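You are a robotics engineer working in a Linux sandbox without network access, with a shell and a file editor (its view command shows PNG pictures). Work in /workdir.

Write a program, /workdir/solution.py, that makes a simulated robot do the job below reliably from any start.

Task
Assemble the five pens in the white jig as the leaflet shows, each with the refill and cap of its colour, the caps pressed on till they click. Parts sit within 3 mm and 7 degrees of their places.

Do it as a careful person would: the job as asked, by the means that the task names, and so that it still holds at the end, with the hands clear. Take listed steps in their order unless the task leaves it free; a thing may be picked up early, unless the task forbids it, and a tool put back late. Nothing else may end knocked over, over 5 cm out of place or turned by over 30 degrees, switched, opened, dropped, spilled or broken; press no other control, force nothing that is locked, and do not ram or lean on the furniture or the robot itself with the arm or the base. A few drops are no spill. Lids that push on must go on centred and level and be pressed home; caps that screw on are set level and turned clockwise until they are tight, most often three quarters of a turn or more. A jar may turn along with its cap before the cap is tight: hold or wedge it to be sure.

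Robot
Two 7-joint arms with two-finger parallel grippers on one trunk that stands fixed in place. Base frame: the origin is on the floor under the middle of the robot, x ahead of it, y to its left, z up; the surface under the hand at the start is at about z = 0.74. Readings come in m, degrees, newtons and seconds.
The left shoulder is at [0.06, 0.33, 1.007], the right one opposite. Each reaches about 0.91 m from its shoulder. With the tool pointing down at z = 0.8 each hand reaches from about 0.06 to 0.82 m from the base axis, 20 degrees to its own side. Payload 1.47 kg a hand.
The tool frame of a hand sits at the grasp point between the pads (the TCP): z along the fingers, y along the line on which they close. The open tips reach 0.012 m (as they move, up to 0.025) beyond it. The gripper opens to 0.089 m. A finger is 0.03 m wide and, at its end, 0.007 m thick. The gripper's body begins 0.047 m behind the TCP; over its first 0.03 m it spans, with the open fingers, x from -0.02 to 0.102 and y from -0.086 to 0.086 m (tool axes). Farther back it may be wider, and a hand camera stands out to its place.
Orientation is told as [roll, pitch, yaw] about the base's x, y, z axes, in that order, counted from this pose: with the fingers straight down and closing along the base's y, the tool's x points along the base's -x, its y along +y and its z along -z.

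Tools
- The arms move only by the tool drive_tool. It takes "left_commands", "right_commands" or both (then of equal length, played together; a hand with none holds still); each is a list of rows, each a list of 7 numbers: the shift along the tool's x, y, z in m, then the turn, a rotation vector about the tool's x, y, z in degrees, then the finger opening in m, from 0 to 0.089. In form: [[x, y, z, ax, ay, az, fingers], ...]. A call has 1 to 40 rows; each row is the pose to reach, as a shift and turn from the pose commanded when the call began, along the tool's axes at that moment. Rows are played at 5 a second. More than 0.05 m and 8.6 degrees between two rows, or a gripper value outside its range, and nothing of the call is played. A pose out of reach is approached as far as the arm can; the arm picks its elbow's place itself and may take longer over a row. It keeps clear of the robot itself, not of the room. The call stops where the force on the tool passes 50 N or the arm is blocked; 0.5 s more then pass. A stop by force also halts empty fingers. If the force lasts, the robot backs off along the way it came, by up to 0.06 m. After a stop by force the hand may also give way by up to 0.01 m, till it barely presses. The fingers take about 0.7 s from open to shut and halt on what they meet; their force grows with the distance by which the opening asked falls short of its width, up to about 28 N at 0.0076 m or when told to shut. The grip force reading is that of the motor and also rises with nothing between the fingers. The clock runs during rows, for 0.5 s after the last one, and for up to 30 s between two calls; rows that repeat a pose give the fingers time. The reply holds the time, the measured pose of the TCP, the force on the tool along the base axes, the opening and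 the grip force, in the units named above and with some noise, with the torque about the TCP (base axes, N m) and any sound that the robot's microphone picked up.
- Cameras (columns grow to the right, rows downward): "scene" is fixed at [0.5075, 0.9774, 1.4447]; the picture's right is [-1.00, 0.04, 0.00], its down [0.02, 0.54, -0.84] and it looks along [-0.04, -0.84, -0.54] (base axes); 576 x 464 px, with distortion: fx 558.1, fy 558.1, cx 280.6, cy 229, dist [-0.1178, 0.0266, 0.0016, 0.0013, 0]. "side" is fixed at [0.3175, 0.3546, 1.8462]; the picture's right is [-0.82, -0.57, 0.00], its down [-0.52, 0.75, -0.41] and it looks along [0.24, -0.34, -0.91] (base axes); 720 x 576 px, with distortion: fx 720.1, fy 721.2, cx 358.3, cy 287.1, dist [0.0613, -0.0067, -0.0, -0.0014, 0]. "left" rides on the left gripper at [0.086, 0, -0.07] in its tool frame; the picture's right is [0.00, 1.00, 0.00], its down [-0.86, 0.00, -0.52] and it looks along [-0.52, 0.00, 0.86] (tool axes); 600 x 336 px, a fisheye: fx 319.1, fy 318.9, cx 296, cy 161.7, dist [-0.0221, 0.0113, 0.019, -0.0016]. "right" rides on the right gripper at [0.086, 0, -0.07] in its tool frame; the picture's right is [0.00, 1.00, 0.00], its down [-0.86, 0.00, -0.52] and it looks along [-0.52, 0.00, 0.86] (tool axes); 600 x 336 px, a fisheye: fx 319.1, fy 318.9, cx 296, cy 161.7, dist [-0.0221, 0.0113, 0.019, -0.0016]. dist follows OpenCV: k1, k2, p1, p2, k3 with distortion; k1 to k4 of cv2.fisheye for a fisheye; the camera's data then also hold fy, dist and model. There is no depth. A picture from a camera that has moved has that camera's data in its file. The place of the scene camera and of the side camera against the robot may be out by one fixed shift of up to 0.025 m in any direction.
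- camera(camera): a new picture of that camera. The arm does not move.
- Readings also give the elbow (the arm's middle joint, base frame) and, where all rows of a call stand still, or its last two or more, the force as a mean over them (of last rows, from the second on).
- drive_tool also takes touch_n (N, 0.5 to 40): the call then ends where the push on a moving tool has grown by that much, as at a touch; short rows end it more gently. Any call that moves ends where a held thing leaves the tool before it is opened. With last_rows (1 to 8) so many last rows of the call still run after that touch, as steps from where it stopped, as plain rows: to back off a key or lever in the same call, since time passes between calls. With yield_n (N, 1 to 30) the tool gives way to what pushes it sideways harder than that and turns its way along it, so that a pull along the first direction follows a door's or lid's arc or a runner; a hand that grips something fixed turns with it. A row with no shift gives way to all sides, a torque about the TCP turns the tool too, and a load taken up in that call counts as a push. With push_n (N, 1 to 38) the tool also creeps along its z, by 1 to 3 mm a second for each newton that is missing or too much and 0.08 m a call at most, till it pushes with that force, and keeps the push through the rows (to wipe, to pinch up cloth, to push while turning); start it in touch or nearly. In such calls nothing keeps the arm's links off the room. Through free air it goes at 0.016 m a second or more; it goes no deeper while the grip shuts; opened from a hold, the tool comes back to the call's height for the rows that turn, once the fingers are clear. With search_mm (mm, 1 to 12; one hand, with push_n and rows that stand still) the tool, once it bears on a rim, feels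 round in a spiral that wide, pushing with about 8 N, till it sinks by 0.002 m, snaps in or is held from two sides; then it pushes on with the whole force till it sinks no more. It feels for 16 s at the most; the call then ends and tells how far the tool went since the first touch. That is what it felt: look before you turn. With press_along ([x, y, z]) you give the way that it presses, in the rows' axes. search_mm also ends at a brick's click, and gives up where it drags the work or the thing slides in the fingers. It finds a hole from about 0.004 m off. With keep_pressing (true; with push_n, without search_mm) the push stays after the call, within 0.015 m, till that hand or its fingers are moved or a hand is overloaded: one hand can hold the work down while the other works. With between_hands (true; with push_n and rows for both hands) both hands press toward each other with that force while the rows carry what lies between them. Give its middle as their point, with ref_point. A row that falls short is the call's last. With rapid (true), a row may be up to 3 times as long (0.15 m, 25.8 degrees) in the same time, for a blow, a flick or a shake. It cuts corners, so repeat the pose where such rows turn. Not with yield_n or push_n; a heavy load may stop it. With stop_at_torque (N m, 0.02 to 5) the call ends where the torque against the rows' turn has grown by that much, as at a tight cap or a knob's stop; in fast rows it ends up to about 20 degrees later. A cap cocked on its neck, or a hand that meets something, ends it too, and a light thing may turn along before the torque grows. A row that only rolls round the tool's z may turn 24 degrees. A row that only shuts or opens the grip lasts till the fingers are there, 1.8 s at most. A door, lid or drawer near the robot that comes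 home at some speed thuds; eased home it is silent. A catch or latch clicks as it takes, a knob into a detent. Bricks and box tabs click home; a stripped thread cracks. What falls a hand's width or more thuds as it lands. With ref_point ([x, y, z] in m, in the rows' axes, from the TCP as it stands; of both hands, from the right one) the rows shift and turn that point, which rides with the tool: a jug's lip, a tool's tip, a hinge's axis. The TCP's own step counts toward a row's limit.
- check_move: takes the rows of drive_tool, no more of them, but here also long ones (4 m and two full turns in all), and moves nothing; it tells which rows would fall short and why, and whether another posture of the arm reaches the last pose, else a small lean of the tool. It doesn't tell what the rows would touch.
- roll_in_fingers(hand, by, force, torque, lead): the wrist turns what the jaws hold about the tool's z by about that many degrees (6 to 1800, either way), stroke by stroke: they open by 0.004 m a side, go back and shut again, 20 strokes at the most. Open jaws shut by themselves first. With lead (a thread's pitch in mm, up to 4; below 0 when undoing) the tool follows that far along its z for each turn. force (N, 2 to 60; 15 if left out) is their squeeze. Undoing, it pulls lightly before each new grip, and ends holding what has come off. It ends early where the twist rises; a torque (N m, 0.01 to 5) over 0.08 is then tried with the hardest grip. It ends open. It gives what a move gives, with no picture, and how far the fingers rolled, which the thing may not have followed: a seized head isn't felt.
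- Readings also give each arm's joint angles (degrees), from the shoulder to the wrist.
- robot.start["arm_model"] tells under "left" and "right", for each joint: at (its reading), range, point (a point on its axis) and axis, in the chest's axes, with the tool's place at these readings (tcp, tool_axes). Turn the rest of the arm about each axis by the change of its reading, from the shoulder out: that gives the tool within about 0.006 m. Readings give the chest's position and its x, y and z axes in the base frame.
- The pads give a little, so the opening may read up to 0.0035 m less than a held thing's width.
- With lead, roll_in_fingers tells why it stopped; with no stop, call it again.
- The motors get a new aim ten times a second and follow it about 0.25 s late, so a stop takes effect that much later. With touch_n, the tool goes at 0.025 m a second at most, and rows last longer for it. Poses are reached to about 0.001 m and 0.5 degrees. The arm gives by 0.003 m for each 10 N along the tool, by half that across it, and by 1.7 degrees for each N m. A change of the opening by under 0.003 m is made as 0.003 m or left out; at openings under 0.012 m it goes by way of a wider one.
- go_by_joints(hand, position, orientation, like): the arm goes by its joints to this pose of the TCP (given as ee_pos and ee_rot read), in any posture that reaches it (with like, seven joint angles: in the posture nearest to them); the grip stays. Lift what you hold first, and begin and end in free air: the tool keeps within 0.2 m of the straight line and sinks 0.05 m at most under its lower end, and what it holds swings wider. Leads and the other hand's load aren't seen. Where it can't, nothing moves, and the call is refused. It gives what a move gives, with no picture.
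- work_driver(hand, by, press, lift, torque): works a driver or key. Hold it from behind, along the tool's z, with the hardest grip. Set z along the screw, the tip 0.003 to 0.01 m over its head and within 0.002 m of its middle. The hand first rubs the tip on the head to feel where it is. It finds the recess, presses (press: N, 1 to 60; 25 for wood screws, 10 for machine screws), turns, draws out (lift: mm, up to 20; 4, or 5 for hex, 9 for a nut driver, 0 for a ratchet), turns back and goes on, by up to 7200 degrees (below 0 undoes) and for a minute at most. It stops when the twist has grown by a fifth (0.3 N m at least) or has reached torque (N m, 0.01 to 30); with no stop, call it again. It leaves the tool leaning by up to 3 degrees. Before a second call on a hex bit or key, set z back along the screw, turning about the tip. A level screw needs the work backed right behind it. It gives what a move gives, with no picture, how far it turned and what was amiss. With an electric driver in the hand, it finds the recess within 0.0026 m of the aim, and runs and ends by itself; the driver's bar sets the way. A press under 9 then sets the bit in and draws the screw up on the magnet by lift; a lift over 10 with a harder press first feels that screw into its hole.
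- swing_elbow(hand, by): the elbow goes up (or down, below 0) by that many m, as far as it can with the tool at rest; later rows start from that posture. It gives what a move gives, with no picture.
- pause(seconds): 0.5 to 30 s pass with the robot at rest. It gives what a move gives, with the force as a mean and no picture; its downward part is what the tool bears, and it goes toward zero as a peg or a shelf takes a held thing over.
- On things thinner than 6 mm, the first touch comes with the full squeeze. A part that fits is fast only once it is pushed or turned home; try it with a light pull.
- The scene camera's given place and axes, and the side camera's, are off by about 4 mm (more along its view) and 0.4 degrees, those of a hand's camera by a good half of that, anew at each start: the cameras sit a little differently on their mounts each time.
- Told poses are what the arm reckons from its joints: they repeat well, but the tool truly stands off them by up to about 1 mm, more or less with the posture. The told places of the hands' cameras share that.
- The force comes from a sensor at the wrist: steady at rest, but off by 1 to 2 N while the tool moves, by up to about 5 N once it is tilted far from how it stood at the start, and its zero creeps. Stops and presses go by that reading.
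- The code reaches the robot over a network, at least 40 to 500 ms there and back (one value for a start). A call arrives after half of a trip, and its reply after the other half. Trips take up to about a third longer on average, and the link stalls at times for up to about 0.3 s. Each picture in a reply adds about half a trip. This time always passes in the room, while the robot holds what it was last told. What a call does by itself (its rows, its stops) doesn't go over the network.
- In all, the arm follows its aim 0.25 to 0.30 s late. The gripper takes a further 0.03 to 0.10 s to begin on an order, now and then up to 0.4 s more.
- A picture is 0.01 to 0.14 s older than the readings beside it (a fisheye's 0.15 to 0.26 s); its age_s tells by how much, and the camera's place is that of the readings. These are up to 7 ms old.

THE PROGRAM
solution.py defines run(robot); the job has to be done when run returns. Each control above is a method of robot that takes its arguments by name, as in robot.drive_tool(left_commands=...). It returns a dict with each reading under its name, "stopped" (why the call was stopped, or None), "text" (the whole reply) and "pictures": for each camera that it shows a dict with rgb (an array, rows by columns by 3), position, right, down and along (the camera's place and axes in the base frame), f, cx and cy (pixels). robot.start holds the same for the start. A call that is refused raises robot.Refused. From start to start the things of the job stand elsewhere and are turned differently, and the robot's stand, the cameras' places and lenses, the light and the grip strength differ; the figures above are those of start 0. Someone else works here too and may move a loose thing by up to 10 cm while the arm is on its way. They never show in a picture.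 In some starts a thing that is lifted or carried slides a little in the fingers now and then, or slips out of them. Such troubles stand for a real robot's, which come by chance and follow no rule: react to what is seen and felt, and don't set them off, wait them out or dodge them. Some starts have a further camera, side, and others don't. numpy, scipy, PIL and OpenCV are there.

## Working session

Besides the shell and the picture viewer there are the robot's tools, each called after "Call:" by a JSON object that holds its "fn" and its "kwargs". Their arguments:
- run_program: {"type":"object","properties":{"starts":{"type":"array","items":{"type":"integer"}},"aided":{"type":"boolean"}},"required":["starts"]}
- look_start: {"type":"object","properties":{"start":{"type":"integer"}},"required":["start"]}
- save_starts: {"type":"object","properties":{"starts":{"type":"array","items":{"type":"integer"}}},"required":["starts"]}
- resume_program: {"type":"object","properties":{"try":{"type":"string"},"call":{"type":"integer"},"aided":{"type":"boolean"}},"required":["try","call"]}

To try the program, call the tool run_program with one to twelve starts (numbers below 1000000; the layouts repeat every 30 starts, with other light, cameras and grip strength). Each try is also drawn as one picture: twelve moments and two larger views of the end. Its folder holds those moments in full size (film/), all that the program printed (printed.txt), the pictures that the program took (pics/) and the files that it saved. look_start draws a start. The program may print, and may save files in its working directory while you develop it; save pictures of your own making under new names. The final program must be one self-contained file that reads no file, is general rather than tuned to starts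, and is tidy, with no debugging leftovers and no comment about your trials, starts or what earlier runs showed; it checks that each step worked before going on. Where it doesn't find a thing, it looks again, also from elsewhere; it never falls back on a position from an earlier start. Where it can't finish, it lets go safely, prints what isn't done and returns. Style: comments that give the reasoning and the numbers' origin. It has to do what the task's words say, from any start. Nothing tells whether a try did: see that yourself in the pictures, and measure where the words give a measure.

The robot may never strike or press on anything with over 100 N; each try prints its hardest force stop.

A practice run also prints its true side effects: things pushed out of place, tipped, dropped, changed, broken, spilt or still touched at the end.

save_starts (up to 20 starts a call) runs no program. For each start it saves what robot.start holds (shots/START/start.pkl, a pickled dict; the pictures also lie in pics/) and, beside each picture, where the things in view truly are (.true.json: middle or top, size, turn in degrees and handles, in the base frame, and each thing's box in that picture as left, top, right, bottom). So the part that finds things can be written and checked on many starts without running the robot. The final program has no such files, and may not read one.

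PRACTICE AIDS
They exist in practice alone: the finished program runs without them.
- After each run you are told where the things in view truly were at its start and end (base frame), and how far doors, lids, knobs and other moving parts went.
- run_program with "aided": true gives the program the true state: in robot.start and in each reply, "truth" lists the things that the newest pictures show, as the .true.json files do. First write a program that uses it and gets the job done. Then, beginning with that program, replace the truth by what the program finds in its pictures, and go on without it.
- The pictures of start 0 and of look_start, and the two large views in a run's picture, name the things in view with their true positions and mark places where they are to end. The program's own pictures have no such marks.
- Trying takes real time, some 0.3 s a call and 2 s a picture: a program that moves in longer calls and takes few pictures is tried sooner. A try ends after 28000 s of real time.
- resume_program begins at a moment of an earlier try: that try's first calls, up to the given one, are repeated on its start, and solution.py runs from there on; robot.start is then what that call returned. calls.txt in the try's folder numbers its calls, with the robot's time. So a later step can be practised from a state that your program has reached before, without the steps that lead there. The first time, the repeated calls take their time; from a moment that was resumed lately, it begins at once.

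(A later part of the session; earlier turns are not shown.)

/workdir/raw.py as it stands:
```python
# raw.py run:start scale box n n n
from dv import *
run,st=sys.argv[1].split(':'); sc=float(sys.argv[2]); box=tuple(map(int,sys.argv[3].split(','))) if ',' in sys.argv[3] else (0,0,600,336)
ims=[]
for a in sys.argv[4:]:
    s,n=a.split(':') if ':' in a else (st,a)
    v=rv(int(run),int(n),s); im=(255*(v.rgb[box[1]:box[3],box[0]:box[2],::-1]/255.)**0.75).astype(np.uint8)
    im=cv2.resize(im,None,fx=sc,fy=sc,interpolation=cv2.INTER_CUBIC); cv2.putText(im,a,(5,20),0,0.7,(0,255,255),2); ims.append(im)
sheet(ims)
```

Call:
{"fn": "run_program", "kwargs": {"starts": [88,83,95,100,101,102,103,104,105,106,107,108], "aided": true}}

```text
start 88: the program ran to its end; ended at 8139 s after 3104 calls; force stops 0; side effects: none; picture: runs/033_start88/film.png
truly, at the start (base frame, m): pen barrel middle [0.681, 0.198, 0.789], turned -65.0 degrees; pen refill middle [0.631, 0.116, 0.795], turned -65.0 degrees; centre ring middle [0.601, -0.277, 0.768], turned -77.0 degrees; pen barrel middle [0.572, 0.147, 0.789], turned -65.0 degrees; pen refill middle [0.74, 0.167, 0.795], turned -65.0 degrees; centre ring middle [0.64, -0.268, 0.768], turned -77.0 degrees; pen barrel middle [0.717, 0.214, 0.789], turned -65.0 degrees; pen refill middle [0.667, 0.133, 0.795], turned -65.0 degrees; centre ring middle [0.679, -0.259, 0.768], turned -77.0 degrees; pen barrel middle [0.608, 0.164, 0.789], turned -65.0 degrees; pen refill middle [0.594, 0.099, 0.795], turned -65.0 degrees; centre ring middle [0.718, -0.25, 0.768], turned -77.0 degrees; pen barrel middle [0.644, 0.181, 0.789], turned -65.0 degrees; pen refill middle [0.704, 0.15, 0.795], turned -65.0 degrees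; centre ring middle [0.757, -0.241, 0.768], turned -77.0 degrees; pen cap middle [0.692, -0.31, 0.784], turned -77.0 degrees
truly, at the end (base frame, m): pen barrel middle [0.688, 0.01, 0.789], turned -175.0 degrees; pen refill middle [0.688, 0.01, 0.813], turned -61.0 degrees; centre ring middle [0.687, 0.011, 0.82], turned -87.0 degrees; pen barrel middle [0.688, -0.03, 0.789], turned -77.0 degrees; pen refill middle [0.688, -0.03, 0.813], turned -84.0 degrees; centre ring middle [0.689, -0.03, 0.82], turned -72.0 degrees; pen barrel middle [0.689, -0.07, 0.789], turned -102.0 degrees; pen refill middle [0.689, -0.07, 0.813], turned -11.0 degrees; centre ring middle [0.689, -0.07, 0.82], turned -145.0 degrees; pen barrel middle [0.688, -0.11, 0.789], turned -79.0 degrees; pen refill middle [0.689, -0.109, 0.813], turned -54.0 degrees; centre ring middle [0.689, -0.109, 0.82], turned -102.0 degrees; pen barrel middle [0.688, -0.149, 0.789], turned -100.0 degrees; pen refill middle [0.688, -0.149, 0.813], turned 17.0 degrees; centre ring middle [0.689, -0.149, 0.82], turned -104.0 degrees; pen cap middle [0.665, -0.183, 0.751], turned 20.0 degrees
Not done: the cap of pen 1 is not in its place. [v1108]

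start 83: the program ran to its end; ended at 1351 s after 652 calls; force stops 0; side effects: none; picture: runs/033_start83/film.png
truly, at the start (base frame, m): pen barrel middle [0.495, 0.24, 0.789], turned -87.0 degrees; pen refill middle [0.418, 0.183, 0.795], turned -87.0 degrees; centre ring middle [0.489, -0.19, 0.768], turned -90.0 degrees; pen barrel middle [0.375, 0.234, 0.789], turned -87.0 degrees; pen refill middle [0.538, 0.189, 0.795], turned -87.0 degrees; centre ring middle [0.529, -0.191, 0.768], turned -90.0 degrees; pen barrel middle [0.535, 0.242, 0.789], turned -87.0 degrees; pen refill middle [0.458, 0.185, 0.795], turned -87.0 degrees; centre ring middle [0.569, -0.191, 0.768], turned -90.0 degrees; pen barrel middle [0.415, 0.236, 0.789], turned -87.0 degrees; pen refill middle [0.378, 0.181, 0.795], turned -87.0 degrees; centre ring middle [0.609, -0.191, 0.768], turned -90.0 degrees; pen barrel middle [0.455, 0.238, 0.789], turned -87.0 degrees; pen refill middle [0.498, 0.187, 0.795], turned -87.0 degrees; centre ring middle [0.649, -0.191, 0.768], turned -90.0 degrees; pen cap middle [0.571, -0.243, 0.784], turned -90.0 degrees
truly, at the end (base frame, m): pen barrel middle [0.538, 0.11, 0.789], turned -98.0 degrees; pen refill middle [0.538, 0.11, 0.813], turned -86.0 degrees; centre ring middle [0.537, 0.11, 0.82], turned -94.0 degrees; pen barrel middle [0.538, 0.07, 0.789], turned -92.0 degrees; pen refill middle [0.538, 0.071, 0.813], turned 25.0 degrees; centre ring middle [0.538, 0.071, 0.82], turned -157.0 degrees; pen barrel middle [0.538, 0.03, 0.789], turned -71.0 degrees; pen refill middle [0.539, 0.029, 0.813], turned -72.0 degrees; centre ring middle [0.538, 0.029, 0.82], turned -82.0 degrees; pen barrel middle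 [0.538, -0.01, 0.789], turned -102.0 degrees; pen refill middle [0.539, -0.01, 0.813], turned -100.0 degrees; centre ring middle [0.538, -0.01, 0.82], turned -115.0 degrees; pen barrel middle [0.538, -0.05, 0.789], turned -111.0 degrees; pen refill middle [0.539, -0.05, 0.813], turned -100.0 degrees; centre ring middle [0.538, -0.05, 0.82], turned -118.0 degrees; pen cap middle [0.539, 0.11, 0.855], turned -86.0 degrees
All five pens are assembled. [v165]

start 95: the program ran to its end; ended at 1362 s after 676 calls; force stops 0; side effects: none; picture: runs/033_start95/film.png
truly, at the start (base frame, m): pen barrel middle [0.641, 0.195, 0.789], turned -102.0 degrees; pen refill middle [0.552, 0.159, 0.795], turned -102.0 degrees; centre ring middle [0.507, -0.191, 0.768], turned -91.0 degrees; pen barrel middle [0.523, 0.219, 0.789], turned -102.0 degrees; pen refill middle [0.67, 0.135, 0.795], turned -102.0 degrees; centre ring middle [0.547, -0.192, 0.768], turned -91.0 degrees; pen barrel middle [0.68, 0.187, 0.789], turned -102.0 degrees; pen refill middle [0.591, 0.151, 0.795], turned -102.0 degrees; centre ring middle [0.587, -0.193, 0.768], turned -91.0 degrees; pen barrel middle [0.562, 0.211, 0.789], turned -102.0 degrees; pen refill middle [0.512, 0.167, 0.795], turned -102.0 degrees; centre ring middle [0.627, -0.194, 0.768], turned -91.0 degrees; pen barrel middle [0.601, 0.203, 0.789], turned -102.0 degrees; pen refill middle [0.631, 0.143, 0.795], turned -102.0 degrees; centre ring middle [0.667, -0.194, 0.768], turned -91.0 degrees; pen cap middle [0.588, -0.245, 0.784], turned -91.0 degrees
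truly, at the end (base frame, m): pen barrel middle [0.538, 0.06, 0.789], turned -113.0 degrees; pen refill middle [0.538, 0.06, 0.813], turned -128.0 degrees; centre ring middle [0.538, 0.06, 0.82], turned -95.0 degrees; pen barrel middle [0.538, 0.02, 0.789], turned -161.0 degrees; pen refill middle [0.538, 0.02, 0.813], turned 180.0 degrees; centre ring middle [0.538, 0.02, 0.82], turned -154.0 degrees; pen barrel middle [0.538, -0.02, 0.789], turned -124.0 degrees; pen refill middle [0.539, -0.02, 0.813], turned -138.0 degrees; centre ring middle [0.538, -0.02, 0.82], turned -117.0 degrees; pen barrel middle [0.538, -0.06, 0.789], turned 51.0 degrees; pen refill middle [0.538, -0.06, 0.813], turned -130.0 degrees; centre ring middle [0.538, -0.06, 0.82], turned -111.0 degrees; pen barrel middle [0.538, -0.1, 0.789], turned -128.0 degrees; pen refill middle [0.538, -0.1, 0.813], turned -141.0 degrees; centre ring middle [0.538, -0.1, 0.82], turned -78.0 degrees; pen cap middle [0.539, 0.06, 0.855], turned -89.0 degrees
All five pens are assembled. [v173]

start 100: the program ran to its end; ended at 1549 s after 753 calls; force stops 0; side effects: none; picture: runs/033_start100/film.png
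truly, at the start (base frame, m): pen barrel middle [0.582, 0.257, 0.789], turned -124.0 degrees; pen refill middle [0.487, 0.257, 0.795], turned -124.0 degrees; centre ring middle [0.377, -0.238, 0.768], turned -54.0 degrees; pen barrel middle [0.482, 0.323, 0.789], turned -124.0 degrees; pen refill middle [0.587, 0.19, 0.795], turned -124.0 degrees; centre ring middle [0.409, -0.214, 0.768], turned -54.0 degrees; pen barrel middle [0.616, 0.235, 0.789], turned -124.0 degrees; pen refill middle [0.52, 0.235, 0.795], turned -124.0 degrees; centre ring middle [0.442, -0.191, 0.768], turned -54.0 degrees; pen barrel middle [0.516, 0.301, 0.789], turned -124.0 degrees; pen refill middle [0.453, 0.279, 0.795], turned -124.0 degrees; centre ring middle [0.474, -0.167, 0.768], turned -54.0 degrees; pen barrel middle [0.549, 0.279, 0.789], turned -124.0 degrees; pen refill middle [0.554, 0.212, 0.795], turned -124.0 degrees; centre ring middle [0.507, -0.144, 0.768], turned -54.0 degrees; pen cap middle [0.474, -0.232, 0.784], turned -54.0 degrees
truly, at the end (base frame, m): pen barrel middle [0.538, 0.11, 0.789], turned -142.0 degrees; pen refill middle [0.539, 0.11, 0.813], turned -149.0 degrees; centre ring middle [0.539, 0.11, 0.82], turned -85.0 degrees; pen barrel middle [0.538, 0.07, 0.789], turned -140.0 degrees; pen refill middle [0.539, 0.069, 0.813], turned -142.0 degrees; centre ring middle [0.539, 0.07, 0.82], turned -105.0 degrees; pen barrel middle [0.538, 0.03, 0.789], turned 60.0 degrees; pen refill middle [0.538, 0.031, 0.813], turned 36.0 degrees; centre ring middle [0.538, 0.03, 0.82], turned 91.0 degrees; pen barrel middle [0.538, -0.01, 0.789], turned -151.0 degrees; pen refill middle [0.538, -0.01, 0.813], turned -162.0 degrees; centre ring middle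 [0.538, -0.01, 0.82], turned -66.0 degrees; pen barrel middle [0.538, -0.05, 0.789], turned -150.0 degrees; pen refill middle [0.537, -0.05, 0.813], turned -35.0 degrees; centre ring middle [0.537, -0.05, 0.82], turned -79.0 degrees; pen cap middle [0.54, 0.11, 0.855], turned -92.0 degrees
All five pens are assembled. [v197]

start 101: the program ran to its end; ended at 1526 s after 718 calls; force stops 0; side effects: none; picture: runs/033_start101/film.png
truly, at the start (base frame, m): pen barrel middle [0.617, 0.345, 0.789], turned -94.0 degrees; pen refill middle [0.534, 0.297, 0.795], turned -94.0 degrees; centre ring middle [0.419, -0.099, 0.768], turned -100.0 degrees; pen barrel middle [0.497, 0.353, 0.789], turned -94.0 degrees; pen refill middle [0.654, 0.289, 0.795], turned -94.0 degrees; centre ring middle [0.458, -0.107, 0.768], turned -100.0 degrees; pen barrel middle [0.657, 0.342, 0.789], turned -94.0 degrees; pen refill middle [0.574, 0.295, 0.795], turned -94.0 degrees; centre ring middle [0.498, -0.114, 0.768], turned -100.0 degrees; pen barrel middle [0.537, 0.35, 0.789], turned -94.0 degrees; pen refill middle [0.494, 0.3, 0.795], turned -94.0 degrees; centre ring middle [0.537, -0.121, 0.768], turned -100.0 degrees; pen barrel middle [0.577, 0.348, 0.789], turned -94.0 degrees; pen refill middle [0.615, 0.292, 0.795], turned -94.0 degrees; centre ring middle [0.576, -0.128, 0.768], turned -100.0 degrees; pen cap middle [0.49, -0.165, 0.784], turned -100.0 degrees
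truly, at the end (base frame, m): pen barrel middle [0.538, 0.16, 0.789], turned -109.0 degrees; pen refill middle [0.539, 0.161, 0.813], turned 100.0 degrees; centre ring middle [0.539, 0.16, 0.82], turned -96.0 degrees; pen barrel middle [0.538, 0.12, 0.789], turned -37.0 degrees; pen refill middle [0.539, 0.12, 0.813], turned -118.0 degrees; centre ring middle [0.538, 0.121, 0.82], turned -110.0 degrees; pen barrel middle [0.538, 0.08, 0.789], turned -111.0 degrees; pen refill middle [0.538, 0.08, 0.813], turned -111.0 degrees; centre ring middle [0.538, 0.08, 0.82], turned -106.0 degrees; pen barrel middle [0.538, 0.04, 0.789], turned -126.0 degrees; pen refill middle [0.538, 0.04, 0.813], turned -132.0 degrees; centre ring middle [0.538, 0.04, 0.82], turned -56.0 degrees; pen barrel middle [0.538, 0.0, 0.789], turned -122.0 degrees; pen refill middle [0.538, 0.0, 0.813], turned -125.0 degrees; centre ring middle [0.538, 0.0, 0.82], turned -75.0 degrees; pen cap middle [0.54, 0.16, 0.855], turned -90.0 degrees
All five pens are assembled. [v180]

start 102: the program ran to its end; ended at 1351 s after 702 calls; force stops 0; side effects: none; picture: runs/033_start102/film.png
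truly, at the start (base frame, m): pen barrel middle [0.637, 0.116, 0.789], turned -112.0 degrees; pen refill middle [0.543, 0.098, 0.795], turned -112.0 degrees; centre ring middle [0.41, -0.261, 0.768], turned -123.0 degrees; pen barrel middle [0.526, 0.162, 0.789], turned -112.0 degrees; pen refill middle [0.654, 0.052, 0.795], turned -112.0 degrees; centre ring middle [0.444, -0.282, 0.768], turned -123.0 degrees; pen barrel middle [0.674, 0.101, 0.789], turned -112.0 degrees; pen refill middle [0.58, 0.082, 0.795], turned -112.0 degrees; centre ring middle [0.477, -0.304, 0.768], turned -123.0 degrees; pen barrel middle [0.563, 0.147, 0.789], turned -112.0 degrees; pen refill middle [0.506, 0.113, 0.795], turned -112.0 degrees; centre ring middle [0.511, -0.325, 0.768], turned -123.0 degrees; pen barrel middle [0.6, 0.132, 0.789], turned -112.0 degrees; pen refill middle [0.618, 0.067, 0.795], turned -112.0 degrees; centre ring middle [0.545, -0.347, 0.768], turned -123.0 degrees; pen cap middle [0.45, -0.348, 0.784], turned -123.0 degrees
truly, at the end (base frame, m): pen barrel middle [0.538, -0.04, 0.789], turned -120.0 degrees; pen refill middle [0.538, -0.041, 0.813], turned 163.0 degrees; centre ring middle [0.538, -0.04, 0.82], turned -93.0 degrees; pen barrel middle [0.538, -0.08, 0.789], turned -125.0 degrees; pen refill middle [0.538, -0.08, 0.813], turned -143.0 degrees; centre ring middle [0.538, -0.08, 0.82], turned -108.0 degrees; pen barrel middle [0.538, -0.119, 0.789], turned 7.0 degrees; pen refill middle [0.538, -0.119, 0.813], turned -155.0 degrees; centre ring middle [0.538, -0.119, 0.82], turned -115.0 degrees; pen barrel middle [0.538, -0.16, 0.789], turned -89.0 degrees; pen refill middle [0.539, -0.16, 0.813], turned -91.0 degrees; centre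 ring middle [0.538, -0.161, 0.82], turned -48.0 degrees; pen barrel middle [0.538, -0.2, 0.789], turned -139.0 degrees; pen refill middle [0.539, -0.2, 0.813], turned -139.0 degrees; centre ring middle [0.538, -0.2, 0.82], turned 74.0 degrees; pen cap middle [0.54, -0.04, 0.855], turned -92.0 degrees
All five pens are assembled. [v186]

start 103: the program ran to its end; ended at 1253 s after 594 calls; force stops 0; side effects: none; picture: runs/033_start103/film.png
truly, at the start (base frame, m): pen barrel middle [0.758, 0.252, 0.789], turned -91.0 degrees; pen refill middle [0.677, 0.2, 0.795], turned -91.0 degrees; centre ring middle [0.568, -0.181, 0.768], turned -71.0 degrees; pen barrel middle [0.638, 0.254, 0.789], turned -91.0 degrees; pen refill middle [0.797, 0.198, 0.795], turned -91.0 degrees; centre ring middle [0.605, -0.168, 0.768], turned -71.0 degrees; pen barrel middle [0.798, 0.251, 0.789], turned -91.0 degrees; pen refill middle [0.717, 0.199, 0.795], turned -91.0 degrees; centre ring middle [0.643, -0.155, 0.768], turned -71.0 degrees; pen barrel middle [0.678, 0.253, 0.789], turned -91.0 degrees; pen refill middle [0.637, 0.201, 0.795], turned -91.0 degrees; centre ring middle [0.681, -0.142, 0.768], turned -71.0 degrees; pen barrel middle [0.718, 0.253, 0.789], turned -91.0 degrees; pen refill middle [0.758, 0.199, 0.795], turned -91.0 degrees; centre ring middle [0.719, -0.129, 0.768], turned -71.0 degrees; pen cap middle [0.662, -0.204, 0.784], turned -71.0 degrees
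truly, at the end (base frame, m): pen barrel middle [0.638, 0.11, 0.789], turned -108.0 degrees; pen refill middle [0.638, 0.11, 0.813], turned -24.0 degrees; centre ring middle [0.638, 0.11, 0.82], turned -80.0 degrees; pen barrel middle [0.638, 0.07, 0.789], turned -102.0 degrees; pen refill middle [0.638, 0.07, 0.813], turned -105.0 degrees; centre ring middle [0.638, 0.07, 0.82], turned 49.0 degrees; pen barrel middle [0.638, 0.03, 0.789], turned 110.0 degrees; pen refill middle [0.638, 0.03, 0.813], turned -118.0 degrees; centre ring middle [0.638, 0.03, 0.82], turned -105.0 degrees; pen barrel middle [0.638, -0.009, 0.789], turned -162.0 degrees; pen refill middle [0.638, -0.01, 0.813], turned -162.0 degrees; centre ring middle [0.638, -0.01, 0.82], turned -155.0 degrees; pen barrel middle [0.638, -0.05, 0.789], turned -122.0 degrees; pen refill middle [0.639, -0.05, 0.813], turned -117.0 degrees; centre ring middle [0.639, -0.05, 0.82], turned -76.0 degrees; pen cap middle [0.64, 0.11, 0.855], turned -91.0 degrees
All five pens are assembled. [v152]

start 104: the program ran to its end; ended at 1563 s after 732 calls; force stops 0; side effects: none; picture: runs/033_start104/film.png
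truly, at the start (base frame, m): pen barrel middle [0.591, 0.388, 0.789], turned -80.0 degrees; pen refill middle [0.522, 0.322, 0.795], turned -80.0 degrees; centre ring middle [0.497, -0.084, 0.768], turned -123.0 degrees; pen barrel middle [0.473, 0.368, 0.789], turned -80.0 degrees; pen refill middle [0.64, 0.342, 0.795], turned -80.0 degrees; centre ring middle [0.53, -0.106, 0.768], turned -123.0 degrees; pen barrel middle [0.631, 0.395, 0.789], turned -80.0 degrees; pen refill middle [0.561, 0.329, 0.795], turned -80.0 degrees; centre ring middle [0.564, -0.127, 0.768], turned -123.0 degrees; pen barrel middle [0.512, 0.374, 0.789], turned -80.0 degrees; pen refill middle [0.482, 0.315, 0.795], turned -80.0 degrees; centre ring middle [0.598, -0.149, 0.768], turned -123.0 degrees; pen barrel middle [0.552, 0.381, 0.789], turned -80.0 degrees; pen refill middle [0.601, 0.336, 0.795], turned -80.0 degrees; centre ring middle [0.631, -0.17, 0.768], turned -123.0 degrees; pen cap middle [0.537, -0.172, 0.784], turned -123.0 degrees
truly, at the end (base frame, m): pen barrel middle [0.538, 0.16, 0.789], turned -111.0 degrees; pen refill middle [0.538, 0.16, 0.813], turned -100.0 degrees; centre ring middle [0.538, 0.16, 0.82], turned -76.0 degrees; pen barrel middle [0.538, 0.12, 0.789], turned -109.0 degrees; pen refill middle [0.538, 0.12, 0.813], turned -20.0 degrees; centre ring middle [0.538, 0.12, 0.82], turned -178.0 degrees; pen barrel middle [0.538, 0.08, 0.789], turned -103.0 degrees; pen refill middle [0.538, 0.08, 0.813], turned -105.0 degrees; centre ring middle [0.538, 0.08, 0.82], turned -177.0 degrees; pen barrel middle [0.538, 0.04, 0.789], turned -111.0 degrees; pen refill middle [0.539, 0.04, 0.813], turned 122.0 degrees; centre ring middle [0.538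, 0.04, 0.82], turned -174.0 degrees; pen barrel middle [0.538, 0.0, 0.789], turned -132.0 degrees; pen refill middle [0.538, -0.001, 0.813], turned -129.0 degrees; centre ring middle [0.538, 0.0, 0.82], turned 179.0 degrees; pen cap middle [0.54, 0.16, 0.855], turned -90.0 degrees
All five pens are assembled. [v189]

start 105: the program ran to its end; ended at 1581 s after 768 calls; force stops 0; side effects: none; picture: runs/033_start105/film.png
truly, at the start (base frame, m): pen barrel middle [0.631, 0.168, 0.789], turned -68.0 degrees; pen refill middle [0.576, 0.089, 0.795], turned -68.0 degrees; centre ring middle [0.503, -0.318, 0.768], turned -81.0 degrees; pen barrel middle [0.519, 0.124, 0.789], turned -68.0 degrees; pen refill middle [0.688, 0.134, 0.795], turned -68.0 degrees; centre ring middle [0.543, -0.312, 0.768], turned -81.0 degrees; pen barrel middle [0.668, 0.183, 0.789], turned -68.0 degrees; pen refill middle [0.613, 0.104, 0.795], turned -68.0 degrees; centre ring middle [0.583, -0.306, 0.768], turned -81.0 degrees; pen barrel middle [0.556, 0.139, 0.789], turned -68.0 degrees; pen refill middle [0.539, 0.075, 0.795], turned -68.0 degrees; centre ring middle [0.622, -0.299, 0.768], turned -81.0 degrees; pen barrel middle [0.593, 0.153, 0.789], turned -68.0 degrees; pen refill middle [0.651, 0.119, 0.795], turned -68.0 degrees; centre ring middle [0.662, -0.293, 0.768], turned -81.0 degrees; pen cap middle [0.592, -0.357, 0.784], turned -81.0 degrees
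truly, at the end (base frame, m): pen barrel middle [0.588, 0.01, 0.789], turned -17.0 degrees; pen refill middle [0.588, 0.01, 0.813], turned -63.0 degrees; centre ring middle [0.588, 0.01, 0.82], turned -144.0 degrees; pen barrel middle [0.588, -0.029, 0.789], turned -68.0 degrees; pen refill middle [0.588, -0.03, 0.813], turned -79.0 degrees; centre ring middle [0.588, -0.029, 0.82], turned -101.0 degrees; pen barrel middle [0.588, -0.07, 0.789], turned -144.0 degrees; pen refill middle [0.588, -0.07, 0.813], turned -122.0 degrees; centre ring middle [0.588, -0.07, 0.82], turned -147.0 degrees; pen barrel middle [0.588, -0.11, 0.789], turned -85.0 degrees; pen refill middle [0.589, -0.11, 0.813], turned 16.0 degrees; centre ring middle [0.588, -0.11, 0.82], turned -106.0 degrees; pen barrel middle [0.588, -0.149, 0.789], turned -94.0 degrees; pen refill middle [0.589, -0.15, 0.813], turned -54.0 degrees; centre ring middle [0.588, -0.149, 0.82], turned -76.0 degrees; pen cap middle [0.59, 0.01, 0.855], turned -91.0 degrees
All five pens are assembled. [v206]

start 106: the program ran to its end; ended at 1358 s after 737 calls; force stops 0; side effects: none; picture: runs/033_start106/film.png
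truly, at the start (base frame, m): pen barrel middle [0.591, 0.208, 0.789], turned -95.0 degrees; pen refill middle [0.507, 0.162, 0.795], turned -95.0 degrees; centre ring middle [0.582, -0.194, 0.768], turned -127.0 degrees; pen barrel middle [0.471, 0.218, 0.789], turned -95.0 degrees; pen refill middle [0.627, 0.152, 0.795], turned -95.0 degrees; centre ring middle [0.614, -0.218, 0.768], turned -127.0 degrees; pen barrel middle [0.631, 0.205, 0.789], turned -95.0 degrees; pen refill middle [0.547, 0.159, 0.795], turned -95.0 degrees; centre ring middle [0.646, -0.242, 0.768], turned -127.0 degrees; pen barrel middle [0.511, 0.215, 0.789], turned -95.0 degrees; pen refill middle [0.467, 0.165, 0.795], turned -95.0 degrees; centre ring middle [0.678, -0.266, 0.768], turned -127.0 degrees; pen barrel middle [0.551, 0.212, 0.789], turned -95.0 degrees; pen refill middle [0.588, 0.155, 0.795], turned -95.0 degrees; centre ring middle [0.71, -0.29, 0.768], turned -127.0 degrees; pen cap middle [0.616, -0.285, 0.784], turned -127.0 degrees
truly, at the end (base frame, m): pen barrel middle [0.638, 0.06, 0.789], turned -112.0 degrees; pen refill middle [0.639, 0.06, 0.813], turned -83.0 degrees; centre ring middle [0.638, 0.06, 0.82], turned -92.0 degrees; pen barrel middle [0.638, 0.02, 0.789], turned -105.0 degrees; pen refill middle [0.639, 0.019, 0.813], turned -104.0 degrees; centre ring middle [0.638, 0.02, 0.82], turned -172.0 degrees; pen barrel middle [0.638, -0.02, 0.789], turned -121.0 degrees; pen refill middle [0.638, -0.02, 0.813], turned 177.0 degrees; centre ring middle [0.638, -0.02, 0.82], turned -173.0 degrees; pen barrel middle [0.638, -0.06, 0.789], turned -119.0 degrees; pen refill middle [0.639, -0.06, 0.813], turned -90.0 degrees; centre ring middle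 [0.638, -0.06, 0.82], turned -107.0 degrees; pen barrel middle [0.638, -0.1, 0.789], turned 22.0 degrees; pen refill middle [0.638, -0.1, 0.813], turned -85.0 degrees; centre ring middle [0.638, -0.1, 0.82], turned -101.0 degrees; pen cap middle [0.64, 0.06, 0.855], turned -91.0 degrees
All five pens are assembled. [v175]

start 107: the program ran to its end; ended at 1835 s after 799 calls; force stops 0; side effects: none; picture: runs/033_start107/film.png
truly, at the start (base frame, m): pen barrel middle [0.731, 0.231, 0.789], turned -81.0 degrees; pen refill middle [0.661, 0.166, 0.795], turned -81.0 degrees; centre ring middle [0.533, -0.127, 0.768], turned -119.0 degrees; pen barrel middle [0.613, 0.211, 0.789], turned -81.0 degrees; pen refill middle [0.78, 0.185, 0.795], turned -81.0 degrees; centre ring middle [0.569, -0.146, 0.768], turned -119.0 degrees; pen barrel middle [0.771, 0.238, 0.789], turned -81.0 degrees; pen refill middle [0.701, 0.172, 0.795], turned -81.0 degrees; centre ring middle [0.604, -0.165, 0.768], turned -119.0 degrees; pen barrel middle [0.652, 0.218, 0.789], turned -81.0 degrees; pen refill middle [0.622, 0.159, 0.795], turned -81.0 degrees; centre ring middle [0.639, -0.185, 0.768], turned -119.0 degrees; pen barrel middle [0.692, 0.224, 0.789], turned -81.0 degrees; pen refill middle [0.741, 0.179, 0.795], turned -81.0 degrees; centre ring middle [0.674, -0.204, 0.768], turned -119.0 degrees; pen cap middle [0.58, -0.212, 0.784], turned -119.0 degrees
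truly, at the end (base frame, m): pen barrel middle [0.688, 0.06, 0.789], turned -92.0 degrees; pen refill middle [0.688, 0.06, 0.813], turned -92.0 degrees; centre ring middle [0.688, 0.06, 0.82], turned -89.0 degrees; pen barrel middle [0.688, 0.02, 0.789], turned -132.0 degrees; pen refill middle [0.688, 0.02, 0.813], turned -136.0 degrees; centre ring middle [0.688, 0.02, 0.82], turned -11.0 degrees; pen barrel middle [0.688, -0.02, 0.789], turned -99.0 degrees; pen refill middle [0.688, -0.02, 0.813], turned -98.0 degrees; centre ring middle [0.688, -0.02, 0.82], turned -71.0 degrees; pen barrel middle [0.688, -0.06, 0.789], turned -95.0 degrees; pen refill middle [0.688, -0.06, 0.813], turned 112.0 degrees; centre ring middle [0.688, -0.06, 0.82], turned -104.0 degrees; pen barrel middle [0.688, -0.1, 0.789], turned -117.0 degrees; pen refill middle [0.688, -0.1, 0.813], turned -87.0 degrees; centre ring middle [0.687, -0.1, 0.82], turned -168.0 degrees; pen cap middle [0.69, 0.06, 0.855], turned -90.0 degrees
All five pens are assembled. [v204]

start 108: the program ran to its end; ended at 1870 s after 849 calls; force stops 0; side effects: none; picture: runs/033_start108/film.png
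truly, at the start (base frame, m): pen barrel middle [0.495, 0.281, 0.789], turned -97.0 degrees; pen refill middle [0.41, 0.239, 0.795], turned -97.0 degrees; centre ring middle [0.484, -0.112, 0.768], turned -118.0 degrees; pen barrel middle [0.376, 0.296, 0.789], turned -97.0 degrees; pen refill middle [0.529, 0.224, 0.795], turned -97.0 degrees; centre ring middle [0.519, -0.131, 0.768], turned -118.0 degrees; pen barrel middle [0.535, 0.276, 0.789], turned -97.0 degrees; pen refill middle [0.449, 0.234, 0.795], turned -97.0 degrees; centre ring middle [0.554, -0.15, 0.768], turned -118.0 degrees; pen barrel middle [0.416, 0.291, 0.789], turned -97.0 degrees; pen refill middle [0.37, 0.244, 0.795], turned -97.0 degrees; centre ring middle [0.59, -0.169, 0.768], turned -118.0 degrees; pen barrel middle [0.456, 0.286, 0.789], turned -97.0 degrees; pen refill middle [0.49, 0.228, 0.795], turned -97.0 degrees; centre ring middle [0.625, -0.187, 0.768], turned -118.0 degrees; pen cap middle [0.531, -0.197, 0.784], turned -118.0 degrees
truly, at the end (base frame, m): pen barrel middle [0.538, 0.11, 0.789], turned -107.0 degrees; pen refill middle [0.538, 0.11, 0.813], turned -108.0 degrees; centre ring middle [0.537, 0.11, 0.82], turned -91.0 degrees; pen barrel middle [0.538, 0.07, 0.789], turned -110.0 degrees; pen refill middle [0.538, 0.07, 0.813], turned -129.0 degrees; centre ring middle [0.537, 0.07, 0.82], turned -174.0 degrees; pen barrel middle [0.538, 0.03, 0.789], turned -115.0 degrees; pen refill middle [0.537, 0.03, 0.813], turned -28.0 degrees; centre ring middle [0.537, 0.03, 0.82], turned 127.0 degrees; pen barrel middle [0.538, -0.009, 0.789], turned -130.0 degrees; pen refill middle [0.538, -0.01, 0.813], turned -123.0 degrees; centre ring middle [0.538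, -0.009, 0.82], turned -174.0 degrees; pen barrel middle [0.538, -0.049, 0.789], turned 15.0 degrees; pen refill middle [0.538, -0.05, 0.813], turned -13.0 degrees; centre ring middle [0.538, -0.05, 0.82], turned -36.0 degrees; pen cap middle [0.539, 0.11, 0.855], turned -89.0 degrees
All five pens are assembled. [v212]
```

```bash
cd /workdir; grep -n "FORCED\|seek the cap\|plan the cap of pen 1\|pushing\|rolling\|TROUBLE" runs/033_start88/log.txt | cut -c1-250 | sed 's/  */ /g' | head -70
```

```text
142: 171.1 FORCED DROP the barrel of pen 1 8 16
144: 172.3 TROUBLE the barrel of pen 1 has slipped out of the fingers
224: 352.6 TROUBLE the barrel of pen 1 has slipped out of the fingers
374: 556.1 FORCED DROP the refill of pen 3 7 16
376: 557.3 TROUBLE the refill of pen 3 has slipped out of the fingers
488: 763.6 TROUBLE the refill of pen 5 has slipped out of the fingers
650: 965.2 FORCED DROP the ring of pen 3 6 16
652: 966.4 TROUBLE the ring of pen 3 has slipped out of the fingers
849:1170.3 plan the cap of pen 1 -> (9.403, right, Hold(foot [ 7.7 0. 48.8] lean 12.0 side 0.0 st 37), 0.01, -6.98, -19.9) (0.2s)
863:1187.9 FORCED DROP the cap of pen 1 1 20
865:1189.3 TROUBLE the cap of pen 1 has slipped out of the fingers
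924:1323.1 seek the cap of pen 1 -> True the cap of pen 1[loose mid [ 0.6678 -0.1845 0.7522] ax [-0.97 0.06 -0.23]]true-est [ 0.2 -1.5 -0.2] tilt 102 yaw 48.0 (61.5s)
925:1323.1 plan the cap of pen 1 -> (inf, None, None, None, None, None) (0.9s)
926:1323.1 pushing the cap of pen 1 -> None (5.1s)
927:1323.1 rolling the cap of pen 1 -> (right, Pose([ 0.6493 -0.1973 0.7798] p0 y-94), Pose([ 0.5356 -0.1902 0.7798] p0 y-94), True) (0.7s)
956:1412.0 seek the cap of pen 1 -> True the cap of pen 1[loose mid [ 0.6657 -0.1816 0.7514] ax [-0.99 -0.01 -0.16]]true-est [-0.7 -1.4 -0.4] tilt 100 yaw 20.0 (24.3s)
957:1412.0 plan the cap of pen 1 -> (inf, None, None, None, None, None) (0.8s)
958:1412.0 rolling the cap of pen 1 -> None (0.6s)
959:1412.0 pushing the cap of pen 1 -> None (4.9s)
960:1412.0 TROUBLE no hand can get at the cap of pen 1
1112:1788.6 seek the cap of pen 1 -> True the cap of pen 1[loose mid [ 0.6654 -0.1819 0.7517] ax [-0.98 0. -0.19]]true-est [-0.4 -1.1 -0.7] tilt 100 yaw 20.0 (152.6s)
1113:1788.6 plan the cap of pen 1 -> (inf, None, None, None, None, None) (0.8s)
1114:1788.6 pushing the cap of pen 1 -> None (4.7s)
1115:1788.6 rolling the cap of pen 1 -> None (0.6s)
1116:1788.6 TROUBLE no hand can get at the cap of pen 1
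1144:1855.5 seek the cap of pen 1 -> True the cap of pen 1[loose mid [ 0.6656 -0.1821 0.7517] ax [-0.98 0. -0.19]]true-est [-0.6 -0.9 -0.7] tilt 100 yaw 20.0 (18.9s)
1145:1855.5 plan the cap of pen 1 -> (inf, None, None, None, None, None) (0.8s)
1146:1855.5 rolling the cap of pen 1 -> None (0.5s)
1147:1855.5 pushing the cap of pen 1 -> None (4.6s)
1148:1855.5 TROUBLE no hand can get at the cap of pen 1
1317:2245.5 seek the cap of pen 1 -> True the cap of pen 1[loose mid [ 0.6656 -0.1815 0.751 ] ax [-0.99 -0.01 -0.16]]true-est [-0.6 -1.5 -0. ] tilt 100 yaw 20.0 (144.8s)
1318:2245.5 plan the cap of pen 1 -> (inf, None, None, None, None, None) (0.7s)
1319:2245.5 pushing the cap of pen 1 -> None (4.3s)
1320:2245.5 rolling the cap of pen 1 -> None (0.5s)
1321:2245.5 TROUBLE no hand can get at the cap of pen 1
1349:2313.3 seek the cap of pen 1 -> True the cap of pen 1[loose mid [ 0.6655 -0.182 0.7515] ax [-0.98 0. -0.18]]true-est [-0.5 -1. -0.5] tilt 100 yaw 20.0 (26.7s)
1350:2313.3 plan the cap of pen 1 -> (inf, None, None, None, None, None) (0.8s)
1351:2313.3 rolling the cap of pen 1 -> None (0.5s)
1352:2313.3 pushing the cap of pen 1 -> None (4.6s)
1353:2313.3 TROUBLE no hand can get at the cap of pen 1
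1511:2677.0 seek the cap of pen 1 -> True the cap of pen 1[loose mid [ 0.6655 -0.1818 0.7514] ax [-0.98 0. -0.19]]true-est [-0.5 -1.2 -0.4] tilt 100 yaw 20.0 (117.7s)
1512:2677.0 plan the cap of pen 1 -> (inf, None, None, None, None, None) (0.8s)
1513:2677.0 pushing the cap of pen 1 -> None (4.3s)
1514:2677.0 rolling the cap of pen 1 -> None (0.5s)
1515:2677.0 TROUBLE no hand can get at the cap of pen 1
1543:2745.6 seek the cap of pen 1 -> True the cap of pen 1[loose mid [ 0.6654 -0.1819 0.7515] ax [-0.98 0. -0.19]]true-est [-0.4 -1.1 -0.5] tilt 100 yaw 20.0 (19.7s)
1544:2745.6 plan the cap of pen 1 -> (inf, None, None, None, None, None) (0.8s)
1545:2745.6 rolling the cap of pen 1 -> None (0.5s)
1546:2745.6 pushing the cap of pen 1 -> None (4.5s)
1547:2745.6 TROUBLE no hand can get at the cap of pen 1
1702:3094.4 seek the cap of pen 1 -> True the cap of pen 1[loose mid [ 0.6655 -0.1817 0.7515] ax [-0.98 -0. -0.17]]true-est [-0.5 -1.3 -0.5] tilt 100 yaw 20.0 (121.4s)
1703:3094.4 plan the cap of pen 1 -> (inf, None, None, None, None, None) (0.9s)
1704:3094.4 pushing the cap of pen 1 -> None (5.4s)
1705:3094.4 rolling the cap of pen 1 -> None (0.6s)
1706:3094.4 TROUBLE no hand can get at the cap of pen 1
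1734:3165.8 seek the cap of pen 1 -> True the cap of pen 1[loose mid [ 0.6654 -0.182 0.7515] ax [-0.98 0. -0.18]]true-est [-0.4 -1. -0.5] tilt 100 yaw 20.0 (21.5s)
1735:3165.8 plan the cap of pen 1 -> (inf, None, None, None, None, None) (0.8s)
1736:3165.8 rolling the cap of pen 1 -> None (0.6s)
1737:3165.8 pushing the cap of pen 1 -> None (4.7s)
1738:3165.8 TROUBLE no hand can get at the cap of pen 1
1909:3554.0 seek the cap of pen 1 -> True the cap of pen 1[loose mid [ 0.6656 -0.1817 0.7511] ax [-0.99 -0.01 -0.17]]true-est [-0.6 -1.3 -0.1] tilt 100 yaw 20.0 (133.4s)
1910:3554.0 plan the cap of pen 1 -> (inf, None, None, None, None, None) (0.9s)
1911:3554.0 pushing the cap of pen 1 -> None (5.6s)
1912:3554.0 rolling the cap of pen 1 -> None (0.7s)
1913:3554.0 TROUBLE no hand can get at the cap of pen 1
1941:3627.8 seek the cap of pen 1 -> True the cap of pen 1[loose mid [ 0.6654 -0.182 0.7514] ax [-0.98 0.01 -0.19]]true-est [-0.4 -1. -0.4] tilt 100 yaw 20.0 (24.1s)
1942:3627.8 plan the cap of pen 1 -> (inf, None, None, None, None, None) (0.9s)
1943:3627.8 rolling the cap of pen 1 -> None (0.6s)
1944:3627.8 pushing the cap of pen 1 -> None (5.0s)
1945:3627.8 TROUBLE no hand can get at the cap of pen 1
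```

```bash
cd /workdir && n=$(sed -n 940,956p runs/033_start88/log.txt | grep -o "look [0-9]*" | tail -4 | cut -d' ' -f2 | tr '\n' ' '); echo $n; python3 raw.py 33:88 1.4 - $n; sed -n 927,936p runs/033_start88/log.txt | cut -c1-200
```

```text
177 178 179 180
1323.1 rolling the cap of pen 1 -> (right, Pose([ 0.6493 -0.1973  0.7798] p0 y-94), Pose([ 0.5356 -0.1902  0.7798] p0 y-94), True)  (0.7s)
1346.5      . dr 3 {} [0.658, -0.1847, 0.935] [-0.1, 0.4, -6.5] F [-0.2, 0.8, -1.5] op 0.0888 J [   8   31    8   81   -4   69 -158]  
1349.9      . dr 14 {} [0.6489, -0.1971, 0.9344] [0.2, 0.2, -93.4] F [0.1, 0.7, -1.5] op 0.0 J [ 19  28  -8  86   4  67 -76]  
1356.0    drive dr 19 {'touch_n': 4} [0.6499, -0.1974, 0.8054] [0.1, -0.3, -93.4] F [0.0, 0.7, -1.7] op 0.0 J [ 18  36  -6  93   4  50 -76]  
1359.4    drive dr 17 {'touch_n': 3} [0.6491, -0.1974, 0.7803] [0.0, -0.1, -93.6] F [-0.3, 0.5, -1.5] op 0.0 J [ 19  39  -7  94   6  47 -77] stopped in row 14 (right hand): the force on the tool chang
1365.0    drive dr 25 {'push_n': 3, 'touch_n': 20} [0.5366, -0.1898, 0.7643] [0.2, 0.0, -93.7] F [1.9, 0.1, 2.3] op 0.0 J [ 23  24  -6 123   4  33 -73]  
1365.0 shove the cap of pen 1 -> None  (0.0s)
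1368.2      . dr 13 {} [0.5366, -0.1904, 0.9326] [-0.2, 0.3, -93.6] F [-0.2, 0.6, -2.0] op 0.0 J [ 22   7  -6 114   1  59 -71]  
1371.7      . dr 15 {} [0.5364, -0.19, 0.9799] [0.1, -0.1, -4.0] F [0.0, 0.7, -2.0] op 0.0888 J [  18    5   -1  109    0   66 -160]  
1371.7    look 173 right [ 0.5364 -0.19    0.9799] [0.1, -0.1, -4.0]
```

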